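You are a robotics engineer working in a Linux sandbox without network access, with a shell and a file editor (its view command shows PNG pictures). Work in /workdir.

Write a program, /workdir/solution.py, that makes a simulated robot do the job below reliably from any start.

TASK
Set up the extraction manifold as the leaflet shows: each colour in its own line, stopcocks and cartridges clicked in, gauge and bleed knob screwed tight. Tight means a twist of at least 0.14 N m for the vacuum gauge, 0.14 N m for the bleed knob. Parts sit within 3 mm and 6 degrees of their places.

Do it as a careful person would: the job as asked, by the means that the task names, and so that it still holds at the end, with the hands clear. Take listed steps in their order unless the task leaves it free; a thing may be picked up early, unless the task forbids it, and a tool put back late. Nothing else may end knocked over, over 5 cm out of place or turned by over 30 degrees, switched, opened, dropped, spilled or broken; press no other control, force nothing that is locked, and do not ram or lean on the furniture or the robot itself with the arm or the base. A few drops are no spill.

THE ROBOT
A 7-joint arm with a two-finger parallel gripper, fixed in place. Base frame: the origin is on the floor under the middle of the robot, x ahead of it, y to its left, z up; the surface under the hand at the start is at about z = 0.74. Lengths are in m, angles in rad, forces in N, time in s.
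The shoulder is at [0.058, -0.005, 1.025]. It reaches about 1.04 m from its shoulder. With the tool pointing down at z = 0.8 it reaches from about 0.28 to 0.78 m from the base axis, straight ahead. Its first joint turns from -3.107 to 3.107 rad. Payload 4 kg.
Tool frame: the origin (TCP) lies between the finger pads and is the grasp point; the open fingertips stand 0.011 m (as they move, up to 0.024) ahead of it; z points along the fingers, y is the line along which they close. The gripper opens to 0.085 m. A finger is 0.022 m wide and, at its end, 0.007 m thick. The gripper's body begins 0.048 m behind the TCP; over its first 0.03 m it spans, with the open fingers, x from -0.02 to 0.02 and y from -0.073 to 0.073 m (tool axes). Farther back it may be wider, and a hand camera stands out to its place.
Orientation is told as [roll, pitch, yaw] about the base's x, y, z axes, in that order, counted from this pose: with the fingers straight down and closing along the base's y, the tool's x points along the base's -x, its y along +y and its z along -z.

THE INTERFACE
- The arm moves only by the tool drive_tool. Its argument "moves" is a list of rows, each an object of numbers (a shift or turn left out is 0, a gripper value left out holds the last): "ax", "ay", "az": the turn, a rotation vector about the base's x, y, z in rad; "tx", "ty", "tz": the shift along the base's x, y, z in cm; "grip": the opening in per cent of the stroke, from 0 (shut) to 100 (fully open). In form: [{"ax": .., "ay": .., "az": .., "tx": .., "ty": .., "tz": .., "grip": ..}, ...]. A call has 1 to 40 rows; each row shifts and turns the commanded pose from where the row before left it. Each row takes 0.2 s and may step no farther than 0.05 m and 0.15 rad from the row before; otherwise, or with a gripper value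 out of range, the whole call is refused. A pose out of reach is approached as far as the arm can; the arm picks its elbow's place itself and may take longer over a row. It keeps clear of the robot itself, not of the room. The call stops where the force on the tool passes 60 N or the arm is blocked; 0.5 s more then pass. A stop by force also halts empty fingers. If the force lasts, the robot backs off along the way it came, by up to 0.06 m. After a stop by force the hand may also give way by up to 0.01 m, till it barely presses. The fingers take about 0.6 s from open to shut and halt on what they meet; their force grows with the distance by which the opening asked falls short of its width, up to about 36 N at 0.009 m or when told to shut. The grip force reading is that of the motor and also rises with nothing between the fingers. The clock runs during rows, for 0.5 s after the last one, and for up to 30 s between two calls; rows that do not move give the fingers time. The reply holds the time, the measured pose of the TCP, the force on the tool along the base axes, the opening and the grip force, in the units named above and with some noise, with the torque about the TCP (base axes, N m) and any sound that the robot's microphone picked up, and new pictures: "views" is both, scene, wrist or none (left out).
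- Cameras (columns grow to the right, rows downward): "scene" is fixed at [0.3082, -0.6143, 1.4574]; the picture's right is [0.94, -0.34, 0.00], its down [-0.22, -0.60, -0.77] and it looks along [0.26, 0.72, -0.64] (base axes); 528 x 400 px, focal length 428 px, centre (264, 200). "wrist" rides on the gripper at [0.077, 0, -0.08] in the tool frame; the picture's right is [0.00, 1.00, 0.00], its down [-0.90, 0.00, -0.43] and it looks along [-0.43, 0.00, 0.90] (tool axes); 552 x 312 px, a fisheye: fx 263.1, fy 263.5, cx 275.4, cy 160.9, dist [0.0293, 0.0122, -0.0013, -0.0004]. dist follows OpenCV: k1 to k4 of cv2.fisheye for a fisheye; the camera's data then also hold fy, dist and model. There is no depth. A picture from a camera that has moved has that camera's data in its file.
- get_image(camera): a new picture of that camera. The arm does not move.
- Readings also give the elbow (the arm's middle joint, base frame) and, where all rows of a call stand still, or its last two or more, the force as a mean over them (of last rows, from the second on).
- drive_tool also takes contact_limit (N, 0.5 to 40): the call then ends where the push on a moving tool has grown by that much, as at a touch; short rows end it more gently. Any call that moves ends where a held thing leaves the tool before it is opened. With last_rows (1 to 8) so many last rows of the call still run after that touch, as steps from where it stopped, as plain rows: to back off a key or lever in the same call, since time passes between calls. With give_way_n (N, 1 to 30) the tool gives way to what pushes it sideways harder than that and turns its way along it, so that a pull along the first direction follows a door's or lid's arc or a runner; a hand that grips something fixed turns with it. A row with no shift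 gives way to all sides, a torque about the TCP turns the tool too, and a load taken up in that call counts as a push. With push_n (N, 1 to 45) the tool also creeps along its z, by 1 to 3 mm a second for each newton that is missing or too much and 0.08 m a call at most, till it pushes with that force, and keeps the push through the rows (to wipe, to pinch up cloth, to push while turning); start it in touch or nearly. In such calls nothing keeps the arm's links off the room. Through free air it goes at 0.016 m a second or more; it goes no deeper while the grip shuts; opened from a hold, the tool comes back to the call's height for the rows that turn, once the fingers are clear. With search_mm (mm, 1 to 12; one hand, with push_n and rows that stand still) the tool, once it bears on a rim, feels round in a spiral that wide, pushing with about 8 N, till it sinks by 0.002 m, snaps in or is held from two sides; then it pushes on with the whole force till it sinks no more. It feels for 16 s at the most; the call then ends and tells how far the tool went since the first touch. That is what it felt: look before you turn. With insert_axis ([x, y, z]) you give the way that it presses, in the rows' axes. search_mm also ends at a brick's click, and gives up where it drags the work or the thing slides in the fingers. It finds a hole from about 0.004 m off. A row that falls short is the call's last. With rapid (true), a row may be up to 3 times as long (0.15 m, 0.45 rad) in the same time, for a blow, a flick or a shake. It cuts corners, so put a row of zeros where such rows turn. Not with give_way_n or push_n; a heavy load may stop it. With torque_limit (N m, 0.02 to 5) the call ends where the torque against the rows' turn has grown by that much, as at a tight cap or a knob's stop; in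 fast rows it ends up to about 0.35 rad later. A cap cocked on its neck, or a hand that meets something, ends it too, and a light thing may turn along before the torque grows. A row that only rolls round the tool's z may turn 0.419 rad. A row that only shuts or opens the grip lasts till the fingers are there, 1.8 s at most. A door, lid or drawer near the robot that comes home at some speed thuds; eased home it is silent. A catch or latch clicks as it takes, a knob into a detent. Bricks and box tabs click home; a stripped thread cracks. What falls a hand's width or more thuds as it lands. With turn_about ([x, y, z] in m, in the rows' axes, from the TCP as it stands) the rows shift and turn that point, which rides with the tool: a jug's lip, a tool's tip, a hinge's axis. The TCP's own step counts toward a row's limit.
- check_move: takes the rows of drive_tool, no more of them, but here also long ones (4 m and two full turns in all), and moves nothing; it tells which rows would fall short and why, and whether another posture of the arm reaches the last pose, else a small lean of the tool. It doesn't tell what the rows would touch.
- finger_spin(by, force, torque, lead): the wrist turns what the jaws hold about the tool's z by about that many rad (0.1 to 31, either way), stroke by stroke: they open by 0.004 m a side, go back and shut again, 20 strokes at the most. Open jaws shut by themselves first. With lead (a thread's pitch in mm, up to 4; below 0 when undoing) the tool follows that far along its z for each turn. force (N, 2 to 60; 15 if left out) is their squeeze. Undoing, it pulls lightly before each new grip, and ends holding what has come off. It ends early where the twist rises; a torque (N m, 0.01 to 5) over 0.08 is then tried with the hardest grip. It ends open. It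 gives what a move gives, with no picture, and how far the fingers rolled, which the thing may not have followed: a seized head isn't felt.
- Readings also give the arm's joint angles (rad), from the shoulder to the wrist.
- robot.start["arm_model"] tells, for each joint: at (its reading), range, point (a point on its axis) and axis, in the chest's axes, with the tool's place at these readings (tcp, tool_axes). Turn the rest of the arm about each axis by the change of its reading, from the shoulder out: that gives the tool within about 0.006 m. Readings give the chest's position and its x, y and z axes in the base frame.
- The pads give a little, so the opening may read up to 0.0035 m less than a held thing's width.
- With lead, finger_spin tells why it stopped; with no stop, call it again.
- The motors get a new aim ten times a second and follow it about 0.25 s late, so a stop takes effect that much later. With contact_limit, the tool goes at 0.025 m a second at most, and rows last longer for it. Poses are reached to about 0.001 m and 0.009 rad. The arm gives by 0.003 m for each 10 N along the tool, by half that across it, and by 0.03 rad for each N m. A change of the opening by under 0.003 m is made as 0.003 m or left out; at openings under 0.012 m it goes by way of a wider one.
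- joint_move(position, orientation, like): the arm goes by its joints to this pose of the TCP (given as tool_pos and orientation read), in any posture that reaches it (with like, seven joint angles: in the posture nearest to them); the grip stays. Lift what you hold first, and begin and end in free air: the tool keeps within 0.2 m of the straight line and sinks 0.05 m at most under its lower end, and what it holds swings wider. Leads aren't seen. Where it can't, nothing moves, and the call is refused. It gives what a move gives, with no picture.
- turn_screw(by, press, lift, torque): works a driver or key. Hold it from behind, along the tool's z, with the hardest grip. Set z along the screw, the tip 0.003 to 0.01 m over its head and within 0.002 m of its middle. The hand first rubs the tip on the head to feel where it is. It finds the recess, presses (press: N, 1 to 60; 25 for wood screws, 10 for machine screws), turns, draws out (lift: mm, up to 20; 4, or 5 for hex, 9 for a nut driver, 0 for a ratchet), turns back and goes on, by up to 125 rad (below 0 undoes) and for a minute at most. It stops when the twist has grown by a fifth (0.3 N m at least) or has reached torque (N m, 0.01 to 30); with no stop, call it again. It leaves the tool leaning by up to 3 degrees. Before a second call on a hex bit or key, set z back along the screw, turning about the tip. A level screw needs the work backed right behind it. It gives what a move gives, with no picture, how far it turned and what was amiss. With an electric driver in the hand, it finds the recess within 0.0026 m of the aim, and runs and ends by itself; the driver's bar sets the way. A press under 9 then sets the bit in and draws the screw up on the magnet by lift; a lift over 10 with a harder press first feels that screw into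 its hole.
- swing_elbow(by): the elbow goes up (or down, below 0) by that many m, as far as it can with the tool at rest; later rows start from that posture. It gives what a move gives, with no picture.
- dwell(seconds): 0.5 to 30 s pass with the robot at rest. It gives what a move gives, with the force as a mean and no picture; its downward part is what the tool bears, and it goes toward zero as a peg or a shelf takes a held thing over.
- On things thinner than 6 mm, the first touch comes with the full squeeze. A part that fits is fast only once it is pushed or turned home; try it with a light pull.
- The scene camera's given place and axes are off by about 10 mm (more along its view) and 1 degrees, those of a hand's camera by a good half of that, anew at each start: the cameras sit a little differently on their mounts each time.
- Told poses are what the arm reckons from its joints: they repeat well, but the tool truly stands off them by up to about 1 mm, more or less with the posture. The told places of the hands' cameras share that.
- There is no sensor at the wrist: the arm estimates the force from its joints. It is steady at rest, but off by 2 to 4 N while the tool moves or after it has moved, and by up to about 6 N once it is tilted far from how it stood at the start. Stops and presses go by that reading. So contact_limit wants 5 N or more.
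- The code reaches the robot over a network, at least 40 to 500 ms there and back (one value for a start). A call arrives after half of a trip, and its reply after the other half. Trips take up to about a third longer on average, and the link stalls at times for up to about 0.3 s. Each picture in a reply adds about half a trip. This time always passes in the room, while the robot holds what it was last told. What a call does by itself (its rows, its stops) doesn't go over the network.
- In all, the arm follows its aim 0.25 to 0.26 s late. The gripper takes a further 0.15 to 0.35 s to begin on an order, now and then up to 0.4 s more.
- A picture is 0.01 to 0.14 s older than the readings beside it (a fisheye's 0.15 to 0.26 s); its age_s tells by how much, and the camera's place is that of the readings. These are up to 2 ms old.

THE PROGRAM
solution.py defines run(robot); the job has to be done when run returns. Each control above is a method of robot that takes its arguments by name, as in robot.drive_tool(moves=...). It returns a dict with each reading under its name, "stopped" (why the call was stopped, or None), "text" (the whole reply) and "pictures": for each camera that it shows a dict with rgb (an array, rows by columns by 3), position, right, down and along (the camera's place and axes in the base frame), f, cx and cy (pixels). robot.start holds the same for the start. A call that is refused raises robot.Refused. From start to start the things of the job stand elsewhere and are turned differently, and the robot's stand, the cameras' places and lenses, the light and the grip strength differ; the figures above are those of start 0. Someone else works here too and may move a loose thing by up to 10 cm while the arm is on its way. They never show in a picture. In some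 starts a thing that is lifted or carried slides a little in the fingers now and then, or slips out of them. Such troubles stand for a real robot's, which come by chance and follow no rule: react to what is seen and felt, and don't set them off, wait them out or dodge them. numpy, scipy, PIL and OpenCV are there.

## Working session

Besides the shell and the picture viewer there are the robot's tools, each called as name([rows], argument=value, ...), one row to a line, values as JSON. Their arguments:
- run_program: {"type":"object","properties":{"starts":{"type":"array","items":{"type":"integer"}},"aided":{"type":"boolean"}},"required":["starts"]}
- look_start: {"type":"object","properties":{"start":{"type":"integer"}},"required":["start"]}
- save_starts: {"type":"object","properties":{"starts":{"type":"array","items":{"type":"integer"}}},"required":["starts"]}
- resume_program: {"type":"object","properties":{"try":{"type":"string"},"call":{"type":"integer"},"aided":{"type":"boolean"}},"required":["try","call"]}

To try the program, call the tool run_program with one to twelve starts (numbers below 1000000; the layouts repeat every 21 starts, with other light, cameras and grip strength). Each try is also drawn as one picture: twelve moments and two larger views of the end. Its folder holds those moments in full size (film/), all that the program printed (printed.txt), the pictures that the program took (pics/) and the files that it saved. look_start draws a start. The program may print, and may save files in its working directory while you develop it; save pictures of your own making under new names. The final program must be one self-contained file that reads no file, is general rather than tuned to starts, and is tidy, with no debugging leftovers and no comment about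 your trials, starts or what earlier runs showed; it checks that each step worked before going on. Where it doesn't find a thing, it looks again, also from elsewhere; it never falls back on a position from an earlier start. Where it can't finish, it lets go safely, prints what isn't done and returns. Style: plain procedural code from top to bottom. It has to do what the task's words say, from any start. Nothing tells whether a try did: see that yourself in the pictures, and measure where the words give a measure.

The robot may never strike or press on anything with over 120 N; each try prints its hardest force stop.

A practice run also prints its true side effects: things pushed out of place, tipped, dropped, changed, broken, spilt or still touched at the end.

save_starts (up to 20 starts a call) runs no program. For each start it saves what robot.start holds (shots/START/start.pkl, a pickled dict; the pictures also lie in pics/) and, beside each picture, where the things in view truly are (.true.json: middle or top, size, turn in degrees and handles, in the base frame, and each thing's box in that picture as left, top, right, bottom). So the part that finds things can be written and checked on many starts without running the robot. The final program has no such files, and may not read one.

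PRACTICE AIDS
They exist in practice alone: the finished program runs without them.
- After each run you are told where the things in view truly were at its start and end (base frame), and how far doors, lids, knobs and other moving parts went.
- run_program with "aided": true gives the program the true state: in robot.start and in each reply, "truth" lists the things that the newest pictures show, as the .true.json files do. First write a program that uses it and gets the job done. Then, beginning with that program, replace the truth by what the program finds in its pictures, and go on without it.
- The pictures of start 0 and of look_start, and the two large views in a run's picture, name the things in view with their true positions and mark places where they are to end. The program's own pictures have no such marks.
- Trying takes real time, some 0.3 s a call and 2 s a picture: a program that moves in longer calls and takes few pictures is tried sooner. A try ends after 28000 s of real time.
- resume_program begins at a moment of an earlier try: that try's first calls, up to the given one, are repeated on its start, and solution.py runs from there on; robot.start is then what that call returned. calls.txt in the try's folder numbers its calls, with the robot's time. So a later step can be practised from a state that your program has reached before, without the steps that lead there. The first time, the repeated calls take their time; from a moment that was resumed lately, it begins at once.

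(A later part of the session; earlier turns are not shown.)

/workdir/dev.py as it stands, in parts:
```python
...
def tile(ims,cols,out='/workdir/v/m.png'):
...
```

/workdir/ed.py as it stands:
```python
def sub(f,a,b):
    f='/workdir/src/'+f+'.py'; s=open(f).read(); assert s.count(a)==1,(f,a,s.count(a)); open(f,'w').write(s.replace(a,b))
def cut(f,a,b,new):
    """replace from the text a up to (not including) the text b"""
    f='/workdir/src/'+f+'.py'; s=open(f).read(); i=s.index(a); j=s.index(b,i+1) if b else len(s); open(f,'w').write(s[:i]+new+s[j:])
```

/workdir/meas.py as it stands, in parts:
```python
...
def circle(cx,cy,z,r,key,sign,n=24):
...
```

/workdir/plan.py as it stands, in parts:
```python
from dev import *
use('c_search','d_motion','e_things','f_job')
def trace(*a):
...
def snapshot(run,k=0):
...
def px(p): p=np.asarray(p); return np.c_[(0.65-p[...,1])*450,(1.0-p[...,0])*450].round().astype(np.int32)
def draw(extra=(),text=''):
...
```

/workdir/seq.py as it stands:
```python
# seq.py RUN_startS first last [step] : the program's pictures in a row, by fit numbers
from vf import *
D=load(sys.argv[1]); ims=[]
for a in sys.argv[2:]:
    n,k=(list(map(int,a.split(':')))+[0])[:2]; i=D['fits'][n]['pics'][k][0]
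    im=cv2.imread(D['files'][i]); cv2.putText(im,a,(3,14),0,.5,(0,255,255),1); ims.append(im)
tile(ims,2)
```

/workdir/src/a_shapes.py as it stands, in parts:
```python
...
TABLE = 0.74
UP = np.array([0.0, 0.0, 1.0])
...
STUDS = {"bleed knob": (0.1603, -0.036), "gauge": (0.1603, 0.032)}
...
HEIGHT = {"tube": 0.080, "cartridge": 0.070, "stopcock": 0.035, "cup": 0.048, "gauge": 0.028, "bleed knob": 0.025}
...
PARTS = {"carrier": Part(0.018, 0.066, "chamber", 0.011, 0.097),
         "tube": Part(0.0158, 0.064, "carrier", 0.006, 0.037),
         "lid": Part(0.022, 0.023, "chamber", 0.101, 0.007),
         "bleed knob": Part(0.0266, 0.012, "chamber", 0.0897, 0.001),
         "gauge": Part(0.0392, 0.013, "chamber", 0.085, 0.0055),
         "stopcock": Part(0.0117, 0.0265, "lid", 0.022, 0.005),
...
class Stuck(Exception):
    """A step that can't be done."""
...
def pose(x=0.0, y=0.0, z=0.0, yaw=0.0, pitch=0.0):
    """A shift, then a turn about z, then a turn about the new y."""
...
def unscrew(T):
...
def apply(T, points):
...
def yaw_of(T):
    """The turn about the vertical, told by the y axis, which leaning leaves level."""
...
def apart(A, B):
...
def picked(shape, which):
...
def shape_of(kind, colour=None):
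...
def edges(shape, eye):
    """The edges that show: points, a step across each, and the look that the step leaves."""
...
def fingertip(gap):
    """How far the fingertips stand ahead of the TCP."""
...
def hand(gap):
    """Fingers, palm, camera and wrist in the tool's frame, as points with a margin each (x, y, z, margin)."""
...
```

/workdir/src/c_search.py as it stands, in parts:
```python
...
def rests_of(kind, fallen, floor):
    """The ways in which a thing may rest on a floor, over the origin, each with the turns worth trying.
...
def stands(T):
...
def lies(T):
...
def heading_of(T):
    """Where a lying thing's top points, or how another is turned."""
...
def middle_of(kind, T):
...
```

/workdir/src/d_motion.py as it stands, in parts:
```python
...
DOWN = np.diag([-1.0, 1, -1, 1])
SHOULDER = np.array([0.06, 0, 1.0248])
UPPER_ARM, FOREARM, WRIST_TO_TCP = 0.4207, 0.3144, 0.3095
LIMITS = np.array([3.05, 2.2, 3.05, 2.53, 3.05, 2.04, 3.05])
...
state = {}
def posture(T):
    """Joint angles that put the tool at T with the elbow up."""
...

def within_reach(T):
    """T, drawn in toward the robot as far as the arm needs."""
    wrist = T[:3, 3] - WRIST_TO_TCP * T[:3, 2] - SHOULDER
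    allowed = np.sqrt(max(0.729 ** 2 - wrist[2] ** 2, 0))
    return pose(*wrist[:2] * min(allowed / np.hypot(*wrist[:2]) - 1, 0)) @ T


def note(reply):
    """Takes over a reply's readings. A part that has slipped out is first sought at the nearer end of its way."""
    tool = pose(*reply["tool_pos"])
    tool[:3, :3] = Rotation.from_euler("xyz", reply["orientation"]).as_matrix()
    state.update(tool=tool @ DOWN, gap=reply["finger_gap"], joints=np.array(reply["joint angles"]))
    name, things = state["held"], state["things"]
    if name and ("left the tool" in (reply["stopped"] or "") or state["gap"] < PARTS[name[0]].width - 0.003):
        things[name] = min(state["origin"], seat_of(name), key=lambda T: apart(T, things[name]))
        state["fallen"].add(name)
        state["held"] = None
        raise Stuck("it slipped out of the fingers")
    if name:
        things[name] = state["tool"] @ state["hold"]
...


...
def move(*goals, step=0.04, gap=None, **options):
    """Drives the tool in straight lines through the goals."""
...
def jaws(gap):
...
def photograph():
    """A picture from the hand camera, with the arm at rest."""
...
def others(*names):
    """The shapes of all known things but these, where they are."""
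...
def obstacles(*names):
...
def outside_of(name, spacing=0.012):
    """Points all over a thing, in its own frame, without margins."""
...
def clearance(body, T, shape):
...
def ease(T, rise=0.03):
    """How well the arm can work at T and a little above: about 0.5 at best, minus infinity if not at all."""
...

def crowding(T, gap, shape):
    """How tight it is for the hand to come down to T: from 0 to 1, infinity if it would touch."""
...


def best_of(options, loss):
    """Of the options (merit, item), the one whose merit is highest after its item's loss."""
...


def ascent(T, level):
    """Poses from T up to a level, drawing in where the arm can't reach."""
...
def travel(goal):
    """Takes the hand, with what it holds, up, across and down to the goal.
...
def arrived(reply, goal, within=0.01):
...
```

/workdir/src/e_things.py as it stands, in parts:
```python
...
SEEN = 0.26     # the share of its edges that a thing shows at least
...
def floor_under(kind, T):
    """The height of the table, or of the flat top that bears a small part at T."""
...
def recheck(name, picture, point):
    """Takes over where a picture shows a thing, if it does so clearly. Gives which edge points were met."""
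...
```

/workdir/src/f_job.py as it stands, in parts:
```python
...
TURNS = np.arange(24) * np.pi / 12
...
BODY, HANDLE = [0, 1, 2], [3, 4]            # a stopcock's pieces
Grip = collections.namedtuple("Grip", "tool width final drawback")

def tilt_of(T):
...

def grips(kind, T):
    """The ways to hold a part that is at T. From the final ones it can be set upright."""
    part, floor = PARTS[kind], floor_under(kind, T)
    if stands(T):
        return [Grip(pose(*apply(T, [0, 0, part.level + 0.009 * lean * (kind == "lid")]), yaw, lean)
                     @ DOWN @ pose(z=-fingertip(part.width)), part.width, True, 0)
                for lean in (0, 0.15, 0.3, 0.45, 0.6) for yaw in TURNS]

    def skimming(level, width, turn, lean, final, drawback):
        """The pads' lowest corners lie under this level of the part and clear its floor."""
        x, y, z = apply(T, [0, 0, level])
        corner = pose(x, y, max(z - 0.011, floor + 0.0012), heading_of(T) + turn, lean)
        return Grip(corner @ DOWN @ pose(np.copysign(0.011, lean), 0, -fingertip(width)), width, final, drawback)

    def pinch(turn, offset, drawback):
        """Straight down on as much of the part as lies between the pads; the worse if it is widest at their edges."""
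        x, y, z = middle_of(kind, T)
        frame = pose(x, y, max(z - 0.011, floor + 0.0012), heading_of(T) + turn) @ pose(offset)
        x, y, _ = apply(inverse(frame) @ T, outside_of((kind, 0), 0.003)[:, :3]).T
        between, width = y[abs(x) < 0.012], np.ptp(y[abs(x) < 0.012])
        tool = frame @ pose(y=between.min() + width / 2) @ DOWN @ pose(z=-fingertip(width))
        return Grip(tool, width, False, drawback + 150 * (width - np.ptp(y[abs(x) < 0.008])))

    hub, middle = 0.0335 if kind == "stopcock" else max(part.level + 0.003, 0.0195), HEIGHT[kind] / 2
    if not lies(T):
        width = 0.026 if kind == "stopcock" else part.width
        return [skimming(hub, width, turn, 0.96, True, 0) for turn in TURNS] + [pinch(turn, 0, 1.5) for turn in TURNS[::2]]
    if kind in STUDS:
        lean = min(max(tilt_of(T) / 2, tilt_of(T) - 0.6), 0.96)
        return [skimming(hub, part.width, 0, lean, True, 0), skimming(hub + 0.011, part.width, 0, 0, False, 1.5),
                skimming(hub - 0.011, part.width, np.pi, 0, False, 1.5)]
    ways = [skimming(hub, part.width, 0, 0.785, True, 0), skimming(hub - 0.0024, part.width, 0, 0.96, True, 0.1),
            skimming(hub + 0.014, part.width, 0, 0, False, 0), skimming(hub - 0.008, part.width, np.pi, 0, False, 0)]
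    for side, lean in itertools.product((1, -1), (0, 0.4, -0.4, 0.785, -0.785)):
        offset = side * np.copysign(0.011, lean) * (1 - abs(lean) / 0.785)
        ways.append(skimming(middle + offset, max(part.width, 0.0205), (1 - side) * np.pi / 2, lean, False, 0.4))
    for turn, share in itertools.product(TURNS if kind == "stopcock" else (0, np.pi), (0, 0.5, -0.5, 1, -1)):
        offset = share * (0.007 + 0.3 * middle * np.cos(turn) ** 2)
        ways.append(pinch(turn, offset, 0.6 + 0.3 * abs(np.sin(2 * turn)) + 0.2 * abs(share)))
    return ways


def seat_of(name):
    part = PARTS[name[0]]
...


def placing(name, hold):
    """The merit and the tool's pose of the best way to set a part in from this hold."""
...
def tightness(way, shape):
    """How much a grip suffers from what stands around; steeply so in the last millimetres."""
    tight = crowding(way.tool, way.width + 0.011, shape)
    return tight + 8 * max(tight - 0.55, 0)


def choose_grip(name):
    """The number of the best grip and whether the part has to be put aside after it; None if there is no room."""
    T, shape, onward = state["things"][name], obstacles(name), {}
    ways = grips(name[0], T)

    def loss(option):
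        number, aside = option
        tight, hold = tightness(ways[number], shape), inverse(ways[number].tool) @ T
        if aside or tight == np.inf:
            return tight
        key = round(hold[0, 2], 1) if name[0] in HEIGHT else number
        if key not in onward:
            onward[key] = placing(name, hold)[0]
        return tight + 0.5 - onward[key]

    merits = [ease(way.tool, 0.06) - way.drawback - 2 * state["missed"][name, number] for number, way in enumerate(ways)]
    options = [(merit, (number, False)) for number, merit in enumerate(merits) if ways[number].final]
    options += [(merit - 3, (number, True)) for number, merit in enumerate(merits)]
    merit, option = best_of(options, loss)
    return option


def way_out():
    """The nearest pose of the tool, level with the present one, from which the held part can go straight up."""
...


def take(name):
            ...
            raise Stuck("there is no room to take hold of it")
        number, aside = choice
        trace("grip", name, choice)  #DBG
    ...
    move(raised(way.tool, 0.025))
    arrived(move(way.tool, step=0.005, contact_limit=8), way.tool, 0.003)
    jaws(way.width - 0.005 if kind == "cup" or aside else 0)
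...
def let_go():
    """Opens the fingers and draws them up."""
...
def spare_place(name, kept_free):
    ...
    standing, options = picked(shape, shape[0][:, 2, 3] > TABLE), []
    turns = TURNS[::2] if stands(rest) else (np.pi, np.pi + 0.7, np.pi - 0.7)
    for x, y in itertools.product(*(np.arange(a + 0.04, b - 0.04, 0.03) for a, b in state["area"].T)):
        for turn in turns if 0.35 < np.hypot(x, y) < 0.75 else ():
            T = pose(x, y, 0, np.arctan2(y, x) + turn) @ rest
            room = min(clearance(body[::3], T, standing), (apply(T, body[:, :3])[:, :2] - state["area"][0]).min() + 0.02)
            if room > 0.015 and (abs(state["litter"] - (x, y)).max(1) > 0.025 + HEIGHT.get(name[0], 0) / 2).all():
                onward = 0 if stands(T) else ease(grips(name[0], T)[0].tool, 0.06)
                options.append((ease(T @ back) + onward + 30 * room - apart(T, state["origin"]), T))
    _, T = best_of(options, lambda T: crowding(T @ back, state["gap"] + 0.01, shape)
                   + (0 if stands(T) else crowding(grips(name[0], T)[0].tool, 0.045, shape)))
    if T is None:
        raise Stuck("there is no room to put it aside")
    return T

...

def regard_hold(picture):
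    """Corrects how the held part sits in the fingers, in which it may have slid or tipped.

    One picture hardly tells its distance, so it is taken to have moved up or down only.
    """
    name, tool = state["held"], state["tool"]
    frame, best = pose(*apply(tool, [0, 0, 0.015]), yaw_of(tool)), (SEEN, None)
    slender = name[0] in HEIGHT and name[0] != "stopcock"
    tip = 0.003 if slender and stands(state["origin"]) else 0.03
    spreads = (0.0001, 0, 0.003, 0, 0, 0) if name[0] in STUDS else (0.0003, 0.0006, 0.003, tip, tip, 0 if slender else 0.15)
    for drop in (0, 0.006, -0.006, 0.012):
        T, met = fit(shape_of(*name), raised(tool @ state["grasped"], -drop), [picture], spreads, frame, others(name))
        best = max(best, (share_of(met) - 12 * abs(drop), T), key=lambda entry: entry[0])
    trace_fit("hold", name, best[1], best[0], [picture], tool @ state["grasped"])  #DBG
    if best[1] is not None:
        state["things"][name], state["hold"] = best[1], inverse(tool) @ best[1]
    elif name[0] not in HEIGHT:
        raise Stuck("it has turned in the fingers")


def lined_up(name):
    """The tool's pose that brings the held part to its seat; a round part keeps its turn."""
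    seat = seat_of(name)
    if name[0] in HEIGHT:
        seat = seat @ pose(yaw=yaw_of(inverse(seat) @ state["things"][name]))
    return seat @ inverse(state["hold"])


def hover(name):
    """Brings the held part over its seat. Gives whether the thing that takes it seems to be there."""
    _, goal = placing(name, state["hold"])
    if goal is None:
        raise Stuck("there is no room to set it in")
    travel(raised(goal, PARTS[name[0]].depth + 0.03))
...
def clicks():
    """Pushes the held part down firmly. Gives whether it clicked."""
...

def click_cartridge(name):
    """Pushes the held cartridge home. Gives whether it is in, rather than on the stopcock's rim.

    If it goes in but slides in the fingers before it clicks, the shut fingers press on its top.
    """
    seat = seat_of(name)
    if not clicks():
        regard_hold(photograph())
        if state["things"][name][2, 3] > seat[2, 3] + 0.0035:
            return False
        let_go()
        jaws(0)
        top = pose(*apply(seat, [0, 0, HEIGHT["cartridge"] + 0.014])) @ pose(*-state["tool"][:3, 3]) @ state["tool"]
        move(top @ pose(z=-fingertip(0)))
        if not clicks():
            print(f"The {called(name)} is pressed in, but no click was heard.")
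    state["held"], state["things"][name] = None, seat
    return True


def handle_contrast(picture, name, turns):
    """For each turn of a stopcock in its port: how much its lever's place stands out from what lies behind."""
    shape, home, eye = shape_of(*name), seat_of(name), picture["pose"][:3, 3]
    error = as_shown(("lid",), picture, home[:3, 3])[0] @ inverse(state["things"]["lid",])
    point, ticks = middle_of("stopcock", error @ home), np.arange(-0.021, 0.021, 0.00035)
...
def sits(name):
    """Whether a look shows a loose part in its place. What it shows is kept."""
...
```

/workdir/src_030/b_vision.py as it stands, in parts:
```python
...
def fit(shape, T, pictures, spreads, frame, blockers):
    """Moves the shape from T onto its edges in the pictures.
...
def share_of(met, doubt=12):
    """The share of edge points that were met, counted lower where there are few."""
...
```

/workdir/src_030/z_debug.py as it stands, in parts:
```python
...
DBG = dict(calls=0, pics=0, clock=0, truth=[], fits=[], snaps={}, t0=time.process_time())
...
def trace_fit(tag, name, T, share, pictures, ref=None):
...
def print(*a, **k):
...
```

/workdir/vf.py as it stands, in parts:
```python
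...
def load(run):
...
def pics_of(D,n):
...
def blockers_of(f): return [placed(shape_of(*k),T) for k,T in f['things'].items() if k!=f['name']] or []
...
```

View /workdir/v/m.png

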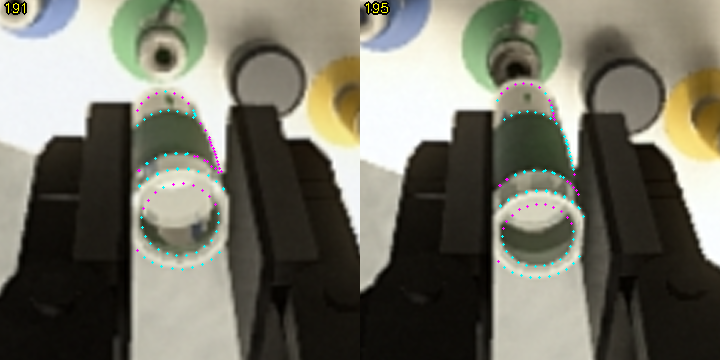

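```bash
cd /workdir && cat > t38.py <<'E'
from vf import *
import time
for d in sorted(glob.glob('runs/02[2-7]_*')+glob.glob('runs/03[04]_*')):
    try: D=load(d[5:])
    except Exception as e: continue
    last=None
    for n,f in enumerate(D['fits']):
        if f['tag']!='hold' or not f['pics']: continue
        dd=np.linalg.norm(f['T'][:3,3]-f['ref'][:3,3])
        if (dd>.0025 or f['share']<.33) and last!=f['name']:
            last=f['name']
            p=pics_of(D,n)[0]; ref=f['ref']; tool=p['tool']; name=f['name']
            frame=pose(*apply(tool,[0,0,.015]),yaw_of(tool)); res=[]; t0=time.time()
            for dz in (0,-.007,-.014,.006):
              for dx in (0,-.005,.005,-.01,.01):
                T0=frame@pose(dx,0,dz)@inverse(frame)@ref
                T,met=fit(shape_of(*name),T0,[p],(.003,.0006,.003,.003,.05,.1 if name[0] in('stopcock','lid','carrier') else 0),frame,blockers_of(f))
                res.append((share_of(met),unscrew(inverse(frame)@T@inverse(ref)@frame),T))
            r=max(res,key=lambda r:r[0]); o=unscrew(inverse(frame)@f['T']@inverse(ref)@frame)
            print(d[5:],n,name,'lean %.2f'%(frame[:3,:3].T@tool[:3,2])[0],'old %.2f'%f['share'],(o[[0,2]]*1000).round(1),np.degrees(o[4]).round(1),'new %.2f'%r[0],(r[1][[0,2]]*1000).round(1),np.degrees(r[1][4]).round(1),'%.1fs'%(time.time()-t0))
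E
python3 t38.py 2>&1 | cut -c1-150
```

```text
022_start2 38 ('tube', 0) lean -0.18 old 0.62 [ 1.5 -1.7] -0.9 new 0.70 [ 1.3 -1.3] -0.7 0.2s
022_start4 63 ('tube', 3) lean -0.02 old 0.67 [-1.8  2.8] 0.0 new 0.76 [-1.3  2.2] 0.9 0.2s
023_start1 56 ('tube', 1) lean -0.30 old 0.55 [-1.  3.] -0.5 new 0.60 [-0.7  2.7] 0.3 0.2s
024_start1 38 ('carrier',) lean 0.01 old 0.87 [-0.  -7.5] -0.1 new 0.89 [-0.5 -7.6] -0.9 0.5s
024_start1 100 ('bleed knob',) lean 0.01 old 0.13 [ 0.6 -0.6] 0.5 new 0.33 [ 1.3 -1.3] 1.0 0.1s
024_start2 116 ('bleed knob',) lean 0.00 old 0.48 [ 1.4 -2.5] -0.2 new 0.55 [ 1.6 -3. ] -1.1 0.1s
024_start2 126 ('gauge',) lean 0.00 old 0.51 [ 2.  -3.7] 1.1 new 0.59 [ 2.  -3.9] 2.0 0.2s
024_start4 108 ('gauge',) lean 0.02 old 0.29 [-0.5  0.2] 0.2 new 0.49 [-0.3 -0.8] 1.8 0.2s
025_start0 114 ('gauge',) lean 0.00 old 0.28 [0.1 0.4] -0.0 new 0.52 [ 2.8 -3.9] 1.3 0.2s
025_start0 126 ('stopcock', 0) lean 0.71 old 0.28 [-0.8 -0.6] 0.4 new 0.51 [-7.8  1. ] 1.4 0.2s
025_start0 146 ('stopcock', 1) lean 0.68 old 0.57 [-0.1 -3.6] 0.9 new 0.64 [ 5.3 -4.2] 5.9 0.2s
025_start0 167 ('stopcock', 2) lean 0.71 old 0.58 [ 0.2 -4.5] -0.2 new 0.60 [ 0.7 -4.9] -1.6 0.2s
025_start0 245 ('stopcock', 3) lean -0.08 old 0.23 [-0.7 -1.6] 0.6 new 0.33 [-2.3  0.9] 1.1 0.2s
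025_start18 92 ('lid',) lean -0.15 old 0.07 [-1.3  1.1] -0.3 new 0.15 [-7.9  6.4] -9.3 1.2s
025_start3 108 ('gauge',) lean 0.00 old 0.19 [ 0.1 -0.1] -0.0 new 0.32 [-1.   0.9] -3.8 0.2s
025_start3 170 ('cartridge', 0) lean 0.00 old 0.60 [-1.   2.9] -1.4 new 0.70 [0.8 0.7] -1.3 0.3s
025_start3 178 ('cartridge', 1) lean -0.18 old 0.50 [-0.7  2.5] -0.7 new 0.61 [ 0.7 -0. ] 0.4 0.3s
025_start3 186 ('cartridge', 2) lean -0.29 old 0.24 [-0.5  4.4] -0.4 new 0.52 [0.5 1.8] -1.4 0.3s
027_start0 68 ('tube', 1) lean -0.30 old 0.64 [-0.6 -3.3] -0.2 new 0.66 [-1.5 -0.9] -1.0 0.2s
027_start0 103 ('bleed knob',) lean -0.00 old 0.32 [ 0.1 -0.2] -0.0 new 0.58 [ 2.  -2.2] 2.2 0.1s
027_start0 109 ('gauge',) lean 0.00 old 0.29 [0.1 1.2] -0.0 new 0.42 [ 1.6 -0.9] -0.4 0.2s
027_start0 209 ('cartridge', 2) lean -0.15 old 0.50 [ 0.  -2.8] -1.4 new 0.64 [-1.2 -1.4] -2.1 0.3s
027_start0 221 ('cup', 0) lean 0.00 old 0.48 [ 1.  -3.1] 0.6 new 0.54 [ 0.2 -2.4] 1.4 0.2s
027_start0 230 ('cup', 1) lean 0.01 old 0.59 [ 0.9 -3.8] 0.3 new 0.60 [ 0.9 -3.8] 0.4 0.2s
027_start0 239 ('cup', 2) lean -0.00 old 0.53 [ 2.3 -1.4] 0.3 new 0.56 [ 4.4 -3.4] -1.7 0.2s
027_start0 248 ('cup', 3) lean 0.00 old 0.46 [ 1.3 -2.9] -0.2 new 0.47 [ 1.2 -2.7] -0.0 0.2s
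027_start10 99 ('gauge',) lean 0.00 old 0.31 [ 0.1 -0. ] -0.0 new 0.37 [-0.5  0.1] -5.5 0.2s
027_start18 204 ('cup', 2) lean 0.01 old 0.45 [ 1.3 -2.3] -0.0 new 0.47 [ 1.9 -3.1] -0.5 0.2s
027_start18 213 ('cup', 3) lean 0.00 old 0.52 [ 1.9 -2.7] 0.1 new 0.61 [ 2.3 -3.2] -0.2 0.2s
027_start19 101 ('gauge',) lean -0.00 old 0.42 [ 0.1 -2.9] -0.0 new 0.52 [ 1.4 -5.8] 2.2 0.2s
027_start19 175 ('cartridge', 0) lean -0.00 old 0.56 [0.4 1.4] -2.0 new 0.71 [ 2.  -0.7] -1.6 0.3s
027_start19 196 ('cartridge', 3) lean -0.02 old 0.38 [ 4.2 -7. ] -0.7 new 0.59 [ 2.3 -2.9] -0.3 0.4s
027_start19 213 ('cup', 0) lean -0.01 old 0.47 [-0.2  3.2] 1.2 new 0.48 [-0.2  3.2] 1.4 0.2s
027_start6 104 ('gauge',) lean -0.00 old 0.30 [ 0.1 -0.2] -0.0 new 0.49 [ 2.3 -4.1] 1.5 0.2s
027_start6 169 ('cartridge', 0) lean -0.02 old 0.69 [-1.4  3.4] -1.2 new 0.72 [0.8 0.5] -0.0 0.3s
027_start6 183 ('cartridge', 2) lean -0.30 old 0.28 [-1.7  3.8] -0.2 new 0.36 [-0.1 -0.6] 1.0 0.3s
027_start6 223 ('cup', 3) lean -0.00 old 0.59 [ 1.4 -3.6] 0.2 new 0.61 [ 2.  -4.2] -0.3 0.2s
030_start10 106 ('gauge',) lean 0.00 old 0.26 [0.1 1. ] 0.0 new 0.34 [-0.2  1.6] 2.1 0.2s
030_start10 188 ('cup', 0) lean 0.01 old 0.45 [ 0.7 -2.7] 0.2 new 0.50 [ 1.9 -3.8] -0.3 0.2s
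030_start10 203 ('cup', 1) lean 0.01 old 0.41 [ 1.  -2.7] 0.3 new 0.53 [ 1.9 -3.7] 0.6 0.2s
030_start10 230 ('cup', 3) lean 0.71 old 0.29 [ 0.2 -3.7] -1.8 new 0.42 [-2.6 -3.9] -1.1 0.2s
030_start13 119 ('gauge',) lean 0.00 old 0.37 [ 0.  -2.7] 0.0 new 0.44 [ 0.5 -3.1] 1.0 0.2s
030_start13 127 ('stopcock', 0) lean 0.71 old 0.69 [ 0.1 -1.5] -0.9 new 0.57 [ 0.3 -1.8] -1.8 0.3s
030_start15 40 ('carrier',) lean 0.00 old 0.92 [ 0.5 -0.5] -1.7 new 0.95 [ 1.3 -0.6] -0.4 0.6s
030_start15 100 ('gauge',) lean 0.00 old 0.29 [0.1 1.2] 0.0 new 0.50 [ 2.8 -2.4] 2.3 0.2s
030_start15 109 ('stopcock', 0) lean 0.72 old 0.45 [-0.1 -2. ] 1.3 new 0.55 [-3.8 -1.4] 0.8 0.3s
030_start15 137 ('stopcock', 2) lean 0.71 old 0.55 [ 0.  -2.4] 0.1 new 0.53 [ 1.4 -2.8] -0.4 0.3s
030_start15 190 ('cup', 0) lean -0.00 old 0.46 [ 0.8 -2.5] 0.2 new 0.55 [ 1.9 -3.6] 0.1 0.2s
030_start22 101 ('gauge',) lean 0.00 old 0.34 [ 0.1 -2.8] 0.0 new 0.38 [-0.3 -1.9] 2.1 0.2s
030_start5 91 ('bleed knob',) lean -0.00 old 0.31 [-0.  -0.4] -0.0 new 0.52 [-0.1 -0.3] 0.0 0.1s
030_start7 138 ('stopcock', 1) lean 0.69 old 0.53 [0. 0.] 4.5 new 0.62 [-4.1  1. ] 3.2 0.3s
030_start7 213 ('cup', 1) lean 0.01 old 0.49 [ 0.4 -2.7] 0.2 new 0.55 [ 0.2 -2.6] 1.2 0.2s
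030_start7 222 ('cup', 2) lean -0.01 old 0.39 [ 0.9 -2.8] 0.2 new 0.54 [ 2.6 -4.5] -0.7 0.2s
030_start7 235 ('cup', 3) lean -0.00 old 0.52 [ 0.6 -2.5] 0.1 new 0.59 [ 1.2 -3.1] 0.9 0.2s
030_start8 106 ('gauge',) lean -0.01 old 0.30 [ 0.1 -0.5] -0.0 new 0.40 [-1.   0.4] -5.3 0.2s
030_start9 215 ('cup', 2) lean 0.70 old 0.43 [ 0.2 -2.9] 0.8 new 0.56 [ 3.6 -3.3] 1.1 0.2s
034_start11 56 ('carrier',) lean -0.01 old 0.94 [-0.  -2.5] -0.5 new 0.94 [ 0.1 -2.5] -0.3 0.6s
034_start11 119 ('gauge',) lean 0.01 old 0.31 [ 0.2 -4.9] 0.0 new 0.50 [ 0.9 -6.5] 2.4 0.2s
034_start12 99 ('gauge',) lean -0.00 old 0.26 [ 0.1 -0.9] 0.0 new 0.52 [ 1.5 -3.1] 3.5 0.2s
034_start13 115 ('gauge',) lean -0.01 old 0.28 [ 0.1 -0.8] 0.0 new 0.37 [-0.5  0.1] 1.8 0.2s
034_start16 97 ('gauge',) lean 0.00 old 0.30 [ 0.1 -0.7] -0.0 new 0.50 [ 1.6 -3. ] 2.7 0.2s
034_start17 101 ('gauge',) lean -0.01 old 0.31 [ 0.1 -1. ] -0.0 new 0.43 [ 1. -3.] 3.1 0.2s
034_start19 106 ('stopcock', 0) lean 0.55 old 0.54 [-0.1 -1.8] -3.4 new 0.59 [-2.8 -1.5] -6.9 0.3s
034_start19 175 ('cartridge', 2) lean -0.04 old 0.40 [-0.7 -2.5] -0.2 new 0.66 [-0.8 -1.3] -4.5 0.3s
034_start19 205 ('cup', 2) lean 0.00 old 0.35 [-0.6  4.4] -0.3 new 0.48 [-0.7  4.5] -2.2 0.2s
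034_start19 214 ('cup', 3) lean -0.00 old 0.51 [0.3 2.4] 0.2 new 0.52 [0.7 1.9] 0.6 0.2s
034_start2 188 ('cup', 0) lean -0.14 old 0.31 [ 1.4 -1.9] 0.1 new 0.46 [ 2.7 -3.5] -0.5 0.2s
034_start22 107 ('gauge',) lean -0.00 old 0.32 [ 0.  -0.2] 0.0 new 0.42 [ 1.5 -2.5] 3.6 0.2s
034_start22 191 ('cartridge', 2) lean -0.30 old 0.27 [1.3 2.2] 0.0 new 0.56 [  8.7 -13.1] -0.8 0.3s
034_start22 296 ('cup', 2) lean -0.00 old 0.51 [0.7 2.8] 0.1 new 0.51 [1.2 2.4] 0.1 0.2s
034_start4 92 ('bleed knob',) lean -0.01 old 0.28 [-0.  -0.8] -0.0 new 0.57 [ 0.3 -1. ] 0.6 0.1s
034_start8 100 ('gauge',) lean -0.01 old 0.30 [ 0.1 -1.1] 0.0 new 0.49 [ 1.7 -3.6] 3.1 0.2s
```

```bash
cd /workdir && sed -n 763,773p runs/034_start22/calls.txt | cut -c1-420; ls runs/034_start22; python3 - <<'E'
from plan import *
snapshot('034_start22',751); n=('cartridge',2); T=state['things'][n]; w=grips('cartridge',T)[65]
print(T[:3,3],w.tool.round(2)); print([a[:3,3].round(4) for a in ascent(w.tool,w.tool[2,3]+.05)], posture(w.tool))
E
```

```text
763 2011.9 s drive_tool
764 2012.6 s drive_tool
765 2014.4 s drive_tool
766 2015.5 s drive_tool
767 2016.9 s drive_tool
768 2018.5 s drive_tool
769 2021.4 s joint_move
770 2022.2 s drive_tool
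771 2023.5 s drive_tool
772 2024.2 s drive_tool
773 2025.4 s drive_tool
calls.txt
debug.pkl
film
film.png
log.txt
pics
printed.txt
solution.py
[0.6058 0.4938 0.744 ] [[ 0.25  0.97  0.08  0.6 ]
 [ 0.92 -0.26  0.29  0.49]
 [ 0.3   0.   -0.96  0.82]
 [ 0.    0.    0.    1.  ]]
[array([0.6039, 0.4868, 0.8434]), array([0.6039, 0.4868, 0.8684])] [ 0.6536  1.0495  0.      0.9138 -0.2233  0.9497  0.7648]
```

```bash
cd /workdir && python3 lg.py 034_start13 570 700 | cut -c1-170 | head -50; ls runs/034_start13/film
```

```text
570 STEP stopcock1
575 confirm #151 stopcock1 0.77 d 0.5,0.4,-0.0 r 2.0,-3.3,-1.0 T:0.3,-0.7,0.2 -1.0deg tilt90
575 confirm #152 stopcock1 0.78 d -0.1,-0.2,-0.1 r -1.4,1.3,0.5 T:0.2,-0.8,0.1 -0.5deg tilt90
575 grip ('stopcock', 1) (110, True)
578 recheck #153 stopcock1 0.74 d -0.0,0.3,-0.2 r 0.0,-0.0,0.0 T:0.2,-0.5,-0.1 -0.5deg tilt90
582 grasp stopcock1 gap 0.0357 force 19.400 off [ 0.06 -0.18  0.52]
585 HEARD ['heard: thud']
585 STOP the held thing left the tool; the commanded pose is now the measured one [-1.0, 0.7, 0.5]
585 TROUBLE ('stopcock', 1) it slipped out of the fingers
592 confirm #154 stopcock1 0.00 d 0.0,0.0,0.0 r -0.0,-0.0,-0.0 T:none
599 seek #155 stopcock1 0.73 d -53.7,-44.1,0.2 r -2.9,-0.7,172.3 at 0.628 0.029 0.747 115 lying T:-0.6,0.4,0.0 -0.1deg tilt90
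603 confirm #156 stopcock1 0.69 d -0.1,-0.3,0.1 r 1.7,-4.2,0.0 T:-0.7,0.2,-0.3 -0.1deg tilt90
603 confirm #157 stopcock1 0.70 d 0.1,0.4,-0.1 r -0.4,2.0,0.4 T:-0.7,0.5,-0.1 0.3deg tilt90
603 TROUBLE ('stopcock', 1) there is no room to take hold of it
605 make room ('cup', 1)
610 confirm #158 cup1 0.72 d 0.2,0.2,0.0 r 0.0,0.0,0.0 T:0.4,0.1,0.0
610 confirm #159 cup1 0.78 d 0.2,-0.2,0.0 r 0.0,0.0,0.0 T:0.6,-0.2,0.0
610 grip ('cup', 1) (8, False)
613 recheck #160 cup1 0.79 d -0.2,-0.5,0.2 r 0.0,0.0,0.0 T:0.4,-0.7,0.2
617 grasp cup1 gap 0.0279 force 21.400 off [0.51 0.28 0.12]
629 confirm #161 stopcock1 0.69 d -0.0,-0.4,1.8 r -63.3,122.8,-7.3 T:3.8,2.5,4.0 0.1deg tilt90
629 confirm #162 stopcock1 0.73 d -0.0,0.4,-1.8 r 63.2,-121.8,7.2 T:-0.8,0.4,-0.1 0.4deg tilt90
629 TROUBLE ('stopcock', 1) there is no room to take hold of it
635 confirm #163 stopcock1 0.64 d -0.6,-0.2,0.2 r 0.5,-2.4,-0.7 T:-1.1,0.3,-0.2 -0.3deg tilt90
635 confirm #164 stopcock1 0.77 d 1.0,0.3,2.0 r -63.9,120.4,-8.1 T:3.5,2.7,4.1 1.6deg tilt90
635 TROUBLE ('stopcock', 1) there is no room to take hold of it
641 confirm #165 stopcock1 0.70 d -0.6,-0.1,-2.3 r 64.2,-121.0,6.8 T:-0.7,0.6,-0.3 -0.7deg tilt90
641 confirm #166 stopcock1 0.74 d 0.2,0.1,0.0 r -0.8,1.6,0.9 T:-0.7,0.6,-0.2 0.3deg tilt90
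641 TROUBLE ('stopcock', 1) there is no room to take hold of it
647 confirm #167 stopcock1 0.69 d -0.0,-0.2,0.1 r -0.0,-0.6,-0.7 T:-0.5,0.5,-0.2 -0.5deg tilt90
647 confirm #168 stopcock1 0.74 d 0.1,0.1,-0.2 r -0.8,2.9,0.1 T:-0.5,0.6,-0.0 -0.4deg tilt90
647 TROUBLE ('stopcock', 1) there is no room to take hold of it
653 confirm #169 stopcock1 0.68 d -0.3,-0.4,0.3 r 0.5,-3.2,-0.7 T:-0.6,0.4,-0.2 -1.0deg tilt90
653 confirm #170 stopcock1 0.73 d 0.1,0.3,-0.2 r -0.6,2.9,0.7 T:-0.7,0.5,-0.0 -0.3deg tilt90
653 TROUBLE ('stopcock', 1) there is no room to take hold of it
659 confirm #171 stopcock1 0.68 d 0.3,-0.2,1.9 r -63.1,122.0,-6.3 T:3.9,2.6,4.0 0.6deg tilt90
659 confirm #172 stopcock1 0.70 d -0.2,0.3,-1.7 r 63.3,-122.1,7.2 T:-0.6,0.6,-0.1 -0.0deg tilt90
659 TROUBLE ('stopcock', 1) there is no room to take hold of it
665 confirm #173 stopcock1 0.69 d -0.1,-0.2,-0.1 r 2.6,-4.6,-0.3 T:-0.5,0.5,-0.4 -0.4deg tilt90
665 confirm #174 stopcock1 0.72 d -0.1,0.3,-0.2 r -0.3,1.9,0.5 T:-0.8,0.7,-0.3 0.2deg tilt90
665 TROUBLE ('stopcock', 1) there is no room to take hold of it
667 SAID Stopped at: stopcock of the yellow line: there is no room to take hold of it. Not done: stopcock of the yellow line, stopcock of the green line, stopcock of the 
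669 END pics 164
00_0s.png
01_40s.png
02_125s.png
03_220s.png
04_305s.png
05_449s.png
06_709s.png
07_995s.png
08_1270s.png
09_1488s.png
10_1856s.png
11_2105s.png
```

```bash
cd /workdir && python3 seq.py 034_start13 153 155 156 157
```

```text
(no output)
```

View /workdir/v/m.png

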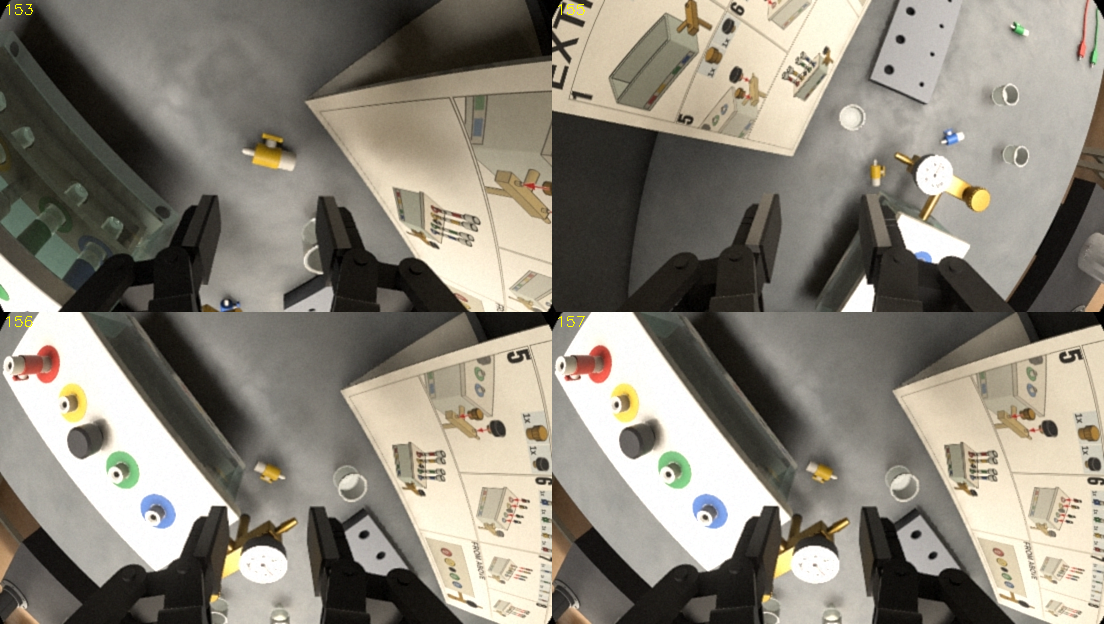

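```bash
cd /workdir && rm -rf src_034 && cp -r src src_034 && cat > t39.py <<'E'
# coverage of grips for a part dropped near the built chamber
from plan import *
def trace(*a): pass
kind=sys.argv[1]; rng=np.random.default_rng(1); ims=[]
for r in sys.argv[2:]:
    D=pickle.load(open(f'/workdir/runs/{r}/debug.pkl','rb')); c=[c for c,s in sorted(D['snaps'].items()) if pickle.loads(s)[0][0][0]==kind][-1]
    steps=snapshot(r,c if c>=100 else 0); n=steps[0]; th=state['things']; C=th['chamber',]
    for k in list(th):
        if k[0] in HEIGHT and k!=n and k not in state['on']: th.pop(k)
    state['on'].pop(n,None)
    im=draw(); bad=tot=0; t0=time.time()
    while tot<60:
        x,y=rng.uniform(-.17,.24),rng.uniform(-.11,.13); rs=[a for a,_ in rests_of(kind,True,TABLE)]; rest=rs[rng.integers(len(rs))]
        if kind=='stopcock': rest=rs[rng.integers(5)]
        T=pose(*apply(C,[x,y,0])[:2],0,rng.uniform(0,6.3))@rest
        o=obstacles(n)
        if clearance(outside_of(n),T,picked(o,o[0][:,2,3]>TABLE))<.001 or abs(x)<.11 and abs(y)<.045: continue
        th[n]=T; ch=choose_grip(n); tot+=1; bad+=ch is None
        cv2.circle(im,tuple(px([middle_of(kind,T)])[0].tolist()),2,(0,0,255) if ch is None else (0,140,0),-1)
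    print(r,bad,tot,'%.1fs'%((time.time()-t0)/tot)); ims.append(im)
tile(ims,2)
E
python3 t39.py stopcock 034_start13 034_start8 034_start2 034_start17
```

```text
034_start13 25 60 0.1s
034_start8 34 60 0.2s
034_start2 23 60 0.1s
034_start17 22 60 0.2s
```

```bash
cd /workdir && cat > e1.py <<'E'
from ed import *
cut('d_motion','def within_reach','def note','''def within_reach(T):
    """T, drawn in toward the robot as far as the arm's length and the wrist's bend need."""
    wrist = T[:3, 3] - WRIST_TO_TCP * T[:3, 2] - SHOULDER
    out = np.hypot(*wrist[:2])
    most = min(np.sqrt(max(0.729 ** 2 - wrist[2] ** 2, 0)), out)
    for allowed in most - np.arange(0, 0.2, 0.01):
        drawn = pose(*wrist[:2] * (allowed / out - 1)) @ T
        if abs(posture(drawn)[5]) < LIMITS[5] - 0.04:
            break
    return drawn


''')
cut('d_motion','def crowding','def best_of','''def crowding(T, gap, shape, back=UP):
    """How tight it is for the hand to come to T, at last from this direction: from 0 to 1, infinity if it would touch."""
    least = 0.015
    for offset in (0 * back, 0.012 * back, 0.03 * back, 0.06 * back, 0.06 * back + 0.04 * UP):
        least = min(least, clearance(hand(round(gap, 3)), pose(*offset) @ T, shape))
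        if least < 0.001:
            return np.inf
    return 1 - np.sqrt(least / 0.015)


''')
sub('f_job','''Grip = collections.namedtuple("Grip", "tool width final drawback")''','''Grip = collections.namedtuple("Grip", "tool width final drawback back", defaults=[UP])''')
cut('f_job','def grips','def seat_of','''def grips(kind, T):
    """The ways to hold a part that is at T, the best first. From the final ones it can be set upright."""
    part, floor = PARTS[kind], floor_under(kind, T)

    def skimming(level, width, turn, lean, final, drawback):
        """The pads' lowest corners lie under this level of the part and clear its floor."""
        x, y, z = apply(T, [0, 0, level])
        corner = pose(x, y, max(z - 0.011, floor + 0.0012), heading_of(T) + turn, lean)
        return Grip(corner @ DOWN @ pose(np.copysign(0.011, lean), 0, -fingertip(width)), width, final, drawback)

    def pinches(turns, offsets, drawback):
        """On as much of the part as lies between the pads; the worse if it is widest at their edges."""
        *place, height = middle_of(kind, T)
        for lean, turn, share in itertools.product((0, 0.4, -0.4, 0.785, -0.785), turns, offsets):
            lift = 0.011 * np.sin(lean)
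            tips = (pose(*place, max(height - 0.011, floor + 0.0012) + abs(lift), heading_of(T) + turn)
                    @ pose(share * (0.007 + 0.15 * HEIGHT[kind] * np.cos(turn) ** 2) - lift, pitch=lean) @ DOWN)
            x, y, z = apply(inverse(tips) @ T, outside_of((kind, 0), 0.003)[:, :3]).T
            between, inner = (y[np.minimum(0.011 - abs(x), -z) > inset] for inset in (-0.001, 0.003))
            if len(inner):
                width = np.ptp(between)
                yield Grip(tips @ pose(0, between.min() + width / 2, -fingertip(width)), width, False,
                           drawback + 150 * (width - np.ptp(inner)) + 0.3 * abs(np.sin(2 * turn)) + 0.2 * abs(share), -tips[:3, 2])

    hub = 0.0335 if kind == "stopcock" else max(part.level + 0.003, 0.0195)
    if stands(T):
        for lean, yaw in itertools.product((0, 0.15, 0.3, 0.45, 0.6, 0.785), TURNS):
            tips = pose(*apply(T, [0, 0, part.level + 0.009 * lean * (kind == "lid")]), yaw, lean) @ DOWN
            yield Grip(tips @ pose(z=-fingertip(part.width)), part.width, True, 0)
    elif not lies(T):
        yield from (skimming(hub, 0.026 if kind == "stopcock" else part.width, turn, 0.96, True, 0) for turn in TURNS)
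        yield from pinches(TURNS[::2], [0], 1.5)
    elif kind in STUDS:
        yield skimming(hub, part.width, 0, min(max(tilt_of(T) / 2, tilt_of(T) - 0.6), 0.96), True, 0)
        yield from pinches(TURNS[::2], [0], 1.5)
    else:
        yield skimming(hub, part.width, 0, 0.785, True, 0)
        yield skimming(hub - 0.0024, part.width, 0, 0.96, True, 0.1)
        yield skimming(hub + 0.014, part.width, 0, 0, False, 0)
        yield skimming(hub - 0.008, part.width, np.pi, 0, False, 0)
        yield from pinches(TURNS if kind in ("stopcock", "cup") else (0, np.pi), (0, 0.5, -0.5, 1, -1), 0.5)


''')
E
python3 e1.py; grep -n "grips(" src/*.py
```

```text
src/f_job.py:20:def grips(kind, T):
src/f_job.py:87:    ways = grips(name[0], T)
src/f_job.py:130:        way = grips(kind, planned)[number]
src/f_job.py:137:    way = grips(kind, things[name])[number]
src/f_job.py:204:                onward = 0 if stands(T) else ease(grips(name[0], T)[0].tool, 0.06)
src/f_job.py:207:                   + (0 if stands(T) else crowding(grips(name[0], T)[0].tool, 0.045, shape)))
src/f_job.py:492:        ways = [(-way.drawback, way) for way in grips(part[0], things[part]) if ease(way.tool, 0.06) > -np.inf]
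```

```bash
cd /workdir && cat > e1.py <<'E'
from ed import *
sub('f_job','''True, 0)
        yield from pinches(TURNS[::2], [0], 1.5)
    else:''','''True, 0)
        yield from pinches((0, np.pi), (0, 0.5, -0.5), 1.5)
    else:''')
sub('f_job','kind in ("stopcock", "cup") else (0, np.pi)','kind == "stopcock" else (0, np.pi)')
sub('f_job','crowding(way.tool, way.width + 0.011, shape)','crowding(way.tool, way.width + 0.011, shape, way.back)')
cut('f_job','def choose_grip','def way_out','''def choose_grip(name):
    """The best grip, its number and whether the part has to be put aside after it; None if there is no room."""
    T, shape, onward = state["things"][name], obstacles(name), {}

    def loss(option):
        way, number, aside = option
        tight, hold = tightness(way, shape), inverse(way.tool) @ T
        if aside or tight == np.inf:
            return tight
        key = round(hold[0, 2], 1) if name[0] in HEIGHT else number
        if key not in onward:
            onward[key] = placing(name, hold)[0]
        return tight + 0.5 - onward[key]

    options = []
    for number, way in enumerate(grips(name[0], T)):
        merit = ease(way.tool, 0.06) - way.drawback - 2 * state["missed"][name, number]
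        options += [(merit - 3, (way, number, True))] + [(merit, (way, number, False))] * way.final
    return best_of(options, loss)[1]


''')
cut('f_job','        number, aside = choice','    arrived(move(way.tool','''        way, number, aside = choice
        trace("grip", name, (number, aside))  #DBG
        jaws(max(way.width + 0.011, 0.045))
        travel(pose(*0.06 * way.back) @ way.tool)
        if share_of(recheck(name, photograph(), middle_of(kind, planned))) > 0.2 and apart(planned, things[name]) < 0.005:
            break
    else:
        raise Stuck("it looks different from each side")
    way = way._replace(tool=pose(*middle_of(kind, things[name]) - middle_of(kind, planned)) @ way.tool)
    state["missed"][name, number] += 1
    move(pose(*0.04 * way.back) @ way.tool, gap=way.width + 0.011)
    move(pose(*0.025 * way.back) @ way.tool)
''')
cut('f_job','    turns = TURNS[::2] if stands(rest)','    if T is None:','''    for x, y in itertools.product(*(np.arange(a + 0.04, b - 0.04, 0.03) for a, b in state["area"].T)):
        tidy = (abs(state["litter"] - (x, y)).max(1) > 0.025 + HEIGHT.get(name[0], 0) / 2).all()
        for turn in TURNS[::2] if tidy and 0.35 < np.hypot(x, y) < 0.75 else ():
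            T = pose(x, y, 0, np.arctan2(y, x) + turn) @ rest
            room = min(clearance(body[::3], T, standing), (apply(T, body[:, :3])[:, :2] - state["area"][0]).min() + 0.02)
            if room > 0.015:
                onward = 0 if stands(T) else max(ease(next(grips(name[0], T)).tool, 0.06), -3)
                options.append((ease(T @ back) + onward + 30 * room - apart(T, state["origin"]), T))
    _, T = best_of(options, lambda T: crowding(T @ back, state["gap"] + 0.01, shape)
                   + (0 if stands(T) else crowding(next(grips(name[0], T)).tool, 0.045, shape)))
''')
E
python3 e1.py; python3 t39.py stopcock 034_start13 034_start8 034_start2 034_start17
```

```text
034_start13 5 60 0.4s
034_start8 20 60 0.6s
034_start2 13 60 0.5s
034_start17 2 60 0.4s
```

View /workdir/v/m.png

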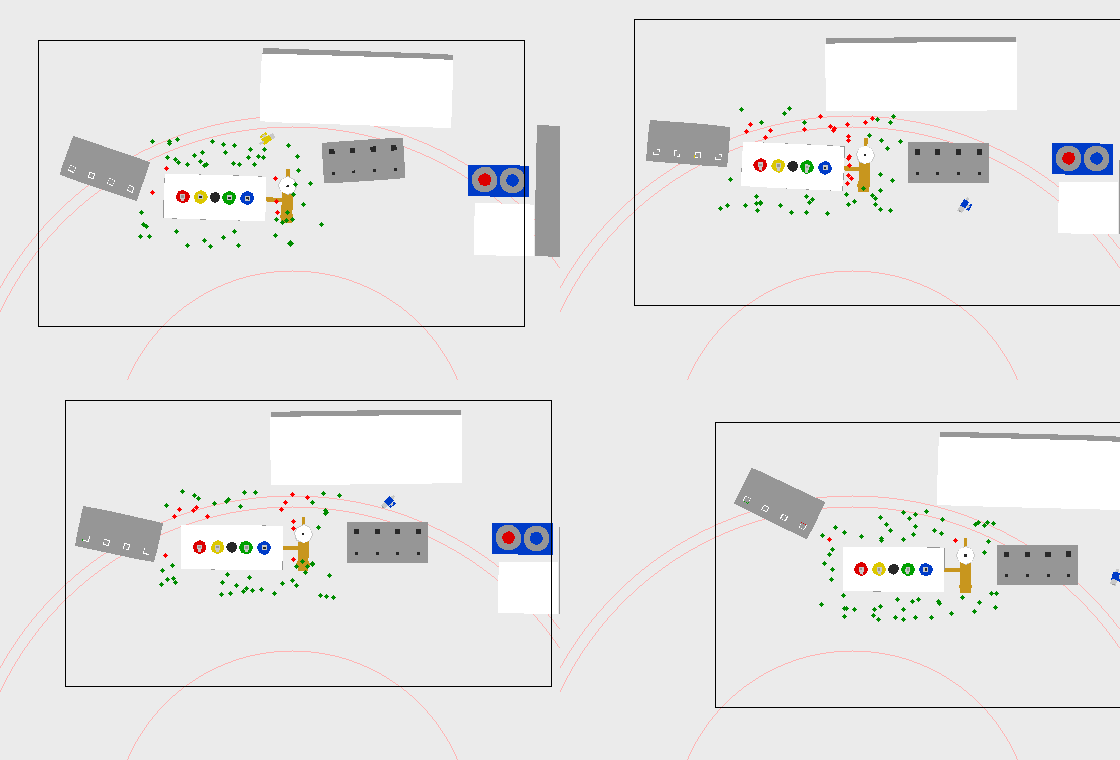

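```bash
cd /workdir && cat > e1.py <<'E'
from ed import *
cut('f_job','def regard_hold','def lined_up','''def regard_hold(picture):
    """Corrects how the held part sits in the fingers, in which it may have slid or tipped. Gives whether it shows.

    One picture hardly tells its distance, so it is taken to have moved sideways only where that fits much better.
    """
    name, tool = state["held"], state["tool"]
    frame, grasped = pose(*apply(tool, [0, 0, 0.015]), yaw_of(tool)), tool @ state["grasped"]

    def best_fit(asides, spreads):
        found = []
        for aside, drop in itertools.product(asides, (0, 0.006, -0.006, 0.012)):
            start = frame @ pose(aside, 0, -drop) @ inverse(frame) @ grasped
            T, met = fit(shape_of(*name), start, [picture], spreads, frame, others(name))
            found.append((share_of(met) - 10 * abs(drop), T))
        return max(found, key=lambda entry: entry[0])

    slender = name[0] in HEIGHT and name[0] != "stopcock"
    tip, spin = 0.003 if slender and stands(state["origin"]) else 0.03, 0 if slender else 0.15
    share, T = best_fit([0], (0.0001, 0, 0.003, 0, 0, 0) if name[0] in STUDS else (0.0003, 0.0006, 0.003, tip, tip, spin))
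    freer, slid = best_fit((0, 0.006, -0.006, 0.011, -0.011), (0.003, 0.0006, 0.003, tip, 0.05, spin))
    sideways = abs((inverse(frame) @ slid @ inverse(grasped) @ frame)[0, 3]) > 0.004 and freer > max(share + 0.12, SEEN)
    if sideways:
        trace("   SIDEWAYS", share, freer)  #DBG
        share, T, state["grasped"] = freer, slid, inverse(tool) @ slid
    trace_fit("hold", name, T, share, [picture], grasped)  #DBG
    if share > SEEN:
        state["things"][name], state["hold"] = T, inverse(tool) @ T
    if sideways and name[0] in STUDS or share <= SEEN and name[0] not in HEIGHT:
        raise Stuck("it has shifted in the fingers")
    return share > SEEN


''')
cut('f_job','def click_cartridge','def handle_contrast','''def click_cartridge(name):
    """Pushes the held cartridge home. Gives whether it is in, rather than on the stopcock's rim.

    If it goes in but slides in the fingers before it clicks, the shut fingers press on its top.
    """
    seat = seat_of(name)
    if not clicks():
        if not regard_hold(photograph()) or apart(state["things"][name], seat) > 0.004 or tilt_of(state["things"][name]) > 0.07:
            return False
        state["on"][name] = ("lid",)
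        let_go()
        jaws(0)
        top = pose(*apply(seat, [0, 0, HEIGHT["cartridge"] + 0.014]) - state["tool"][:3, 3]) @ state["tool"]
        move(top @ pose(z=-fingertip(0)))
        pressed = clicks()
        let_go()
        if not (pressed or sits(name)):
            state["fallen"].add(name)
            raise Stuck("it doesn't click in")
    state["held"], state["things"][name] = None, seat
    return True


''')
E
python3 e1.py; grep -n "left " runs/034_*/log.txt | grep "seat cup" | sed 's/runs.034_//; s/log.txt:[0-9]*:\[[0-9]* [0-9]*s cpu[0-9]*\]//' | awk '{k=$1" "$3; a[k]=a[k]" "$5} END{for(k in a) print k,a[k]}' | sort | column -c 200
```

```text
bash: column: command not found
```

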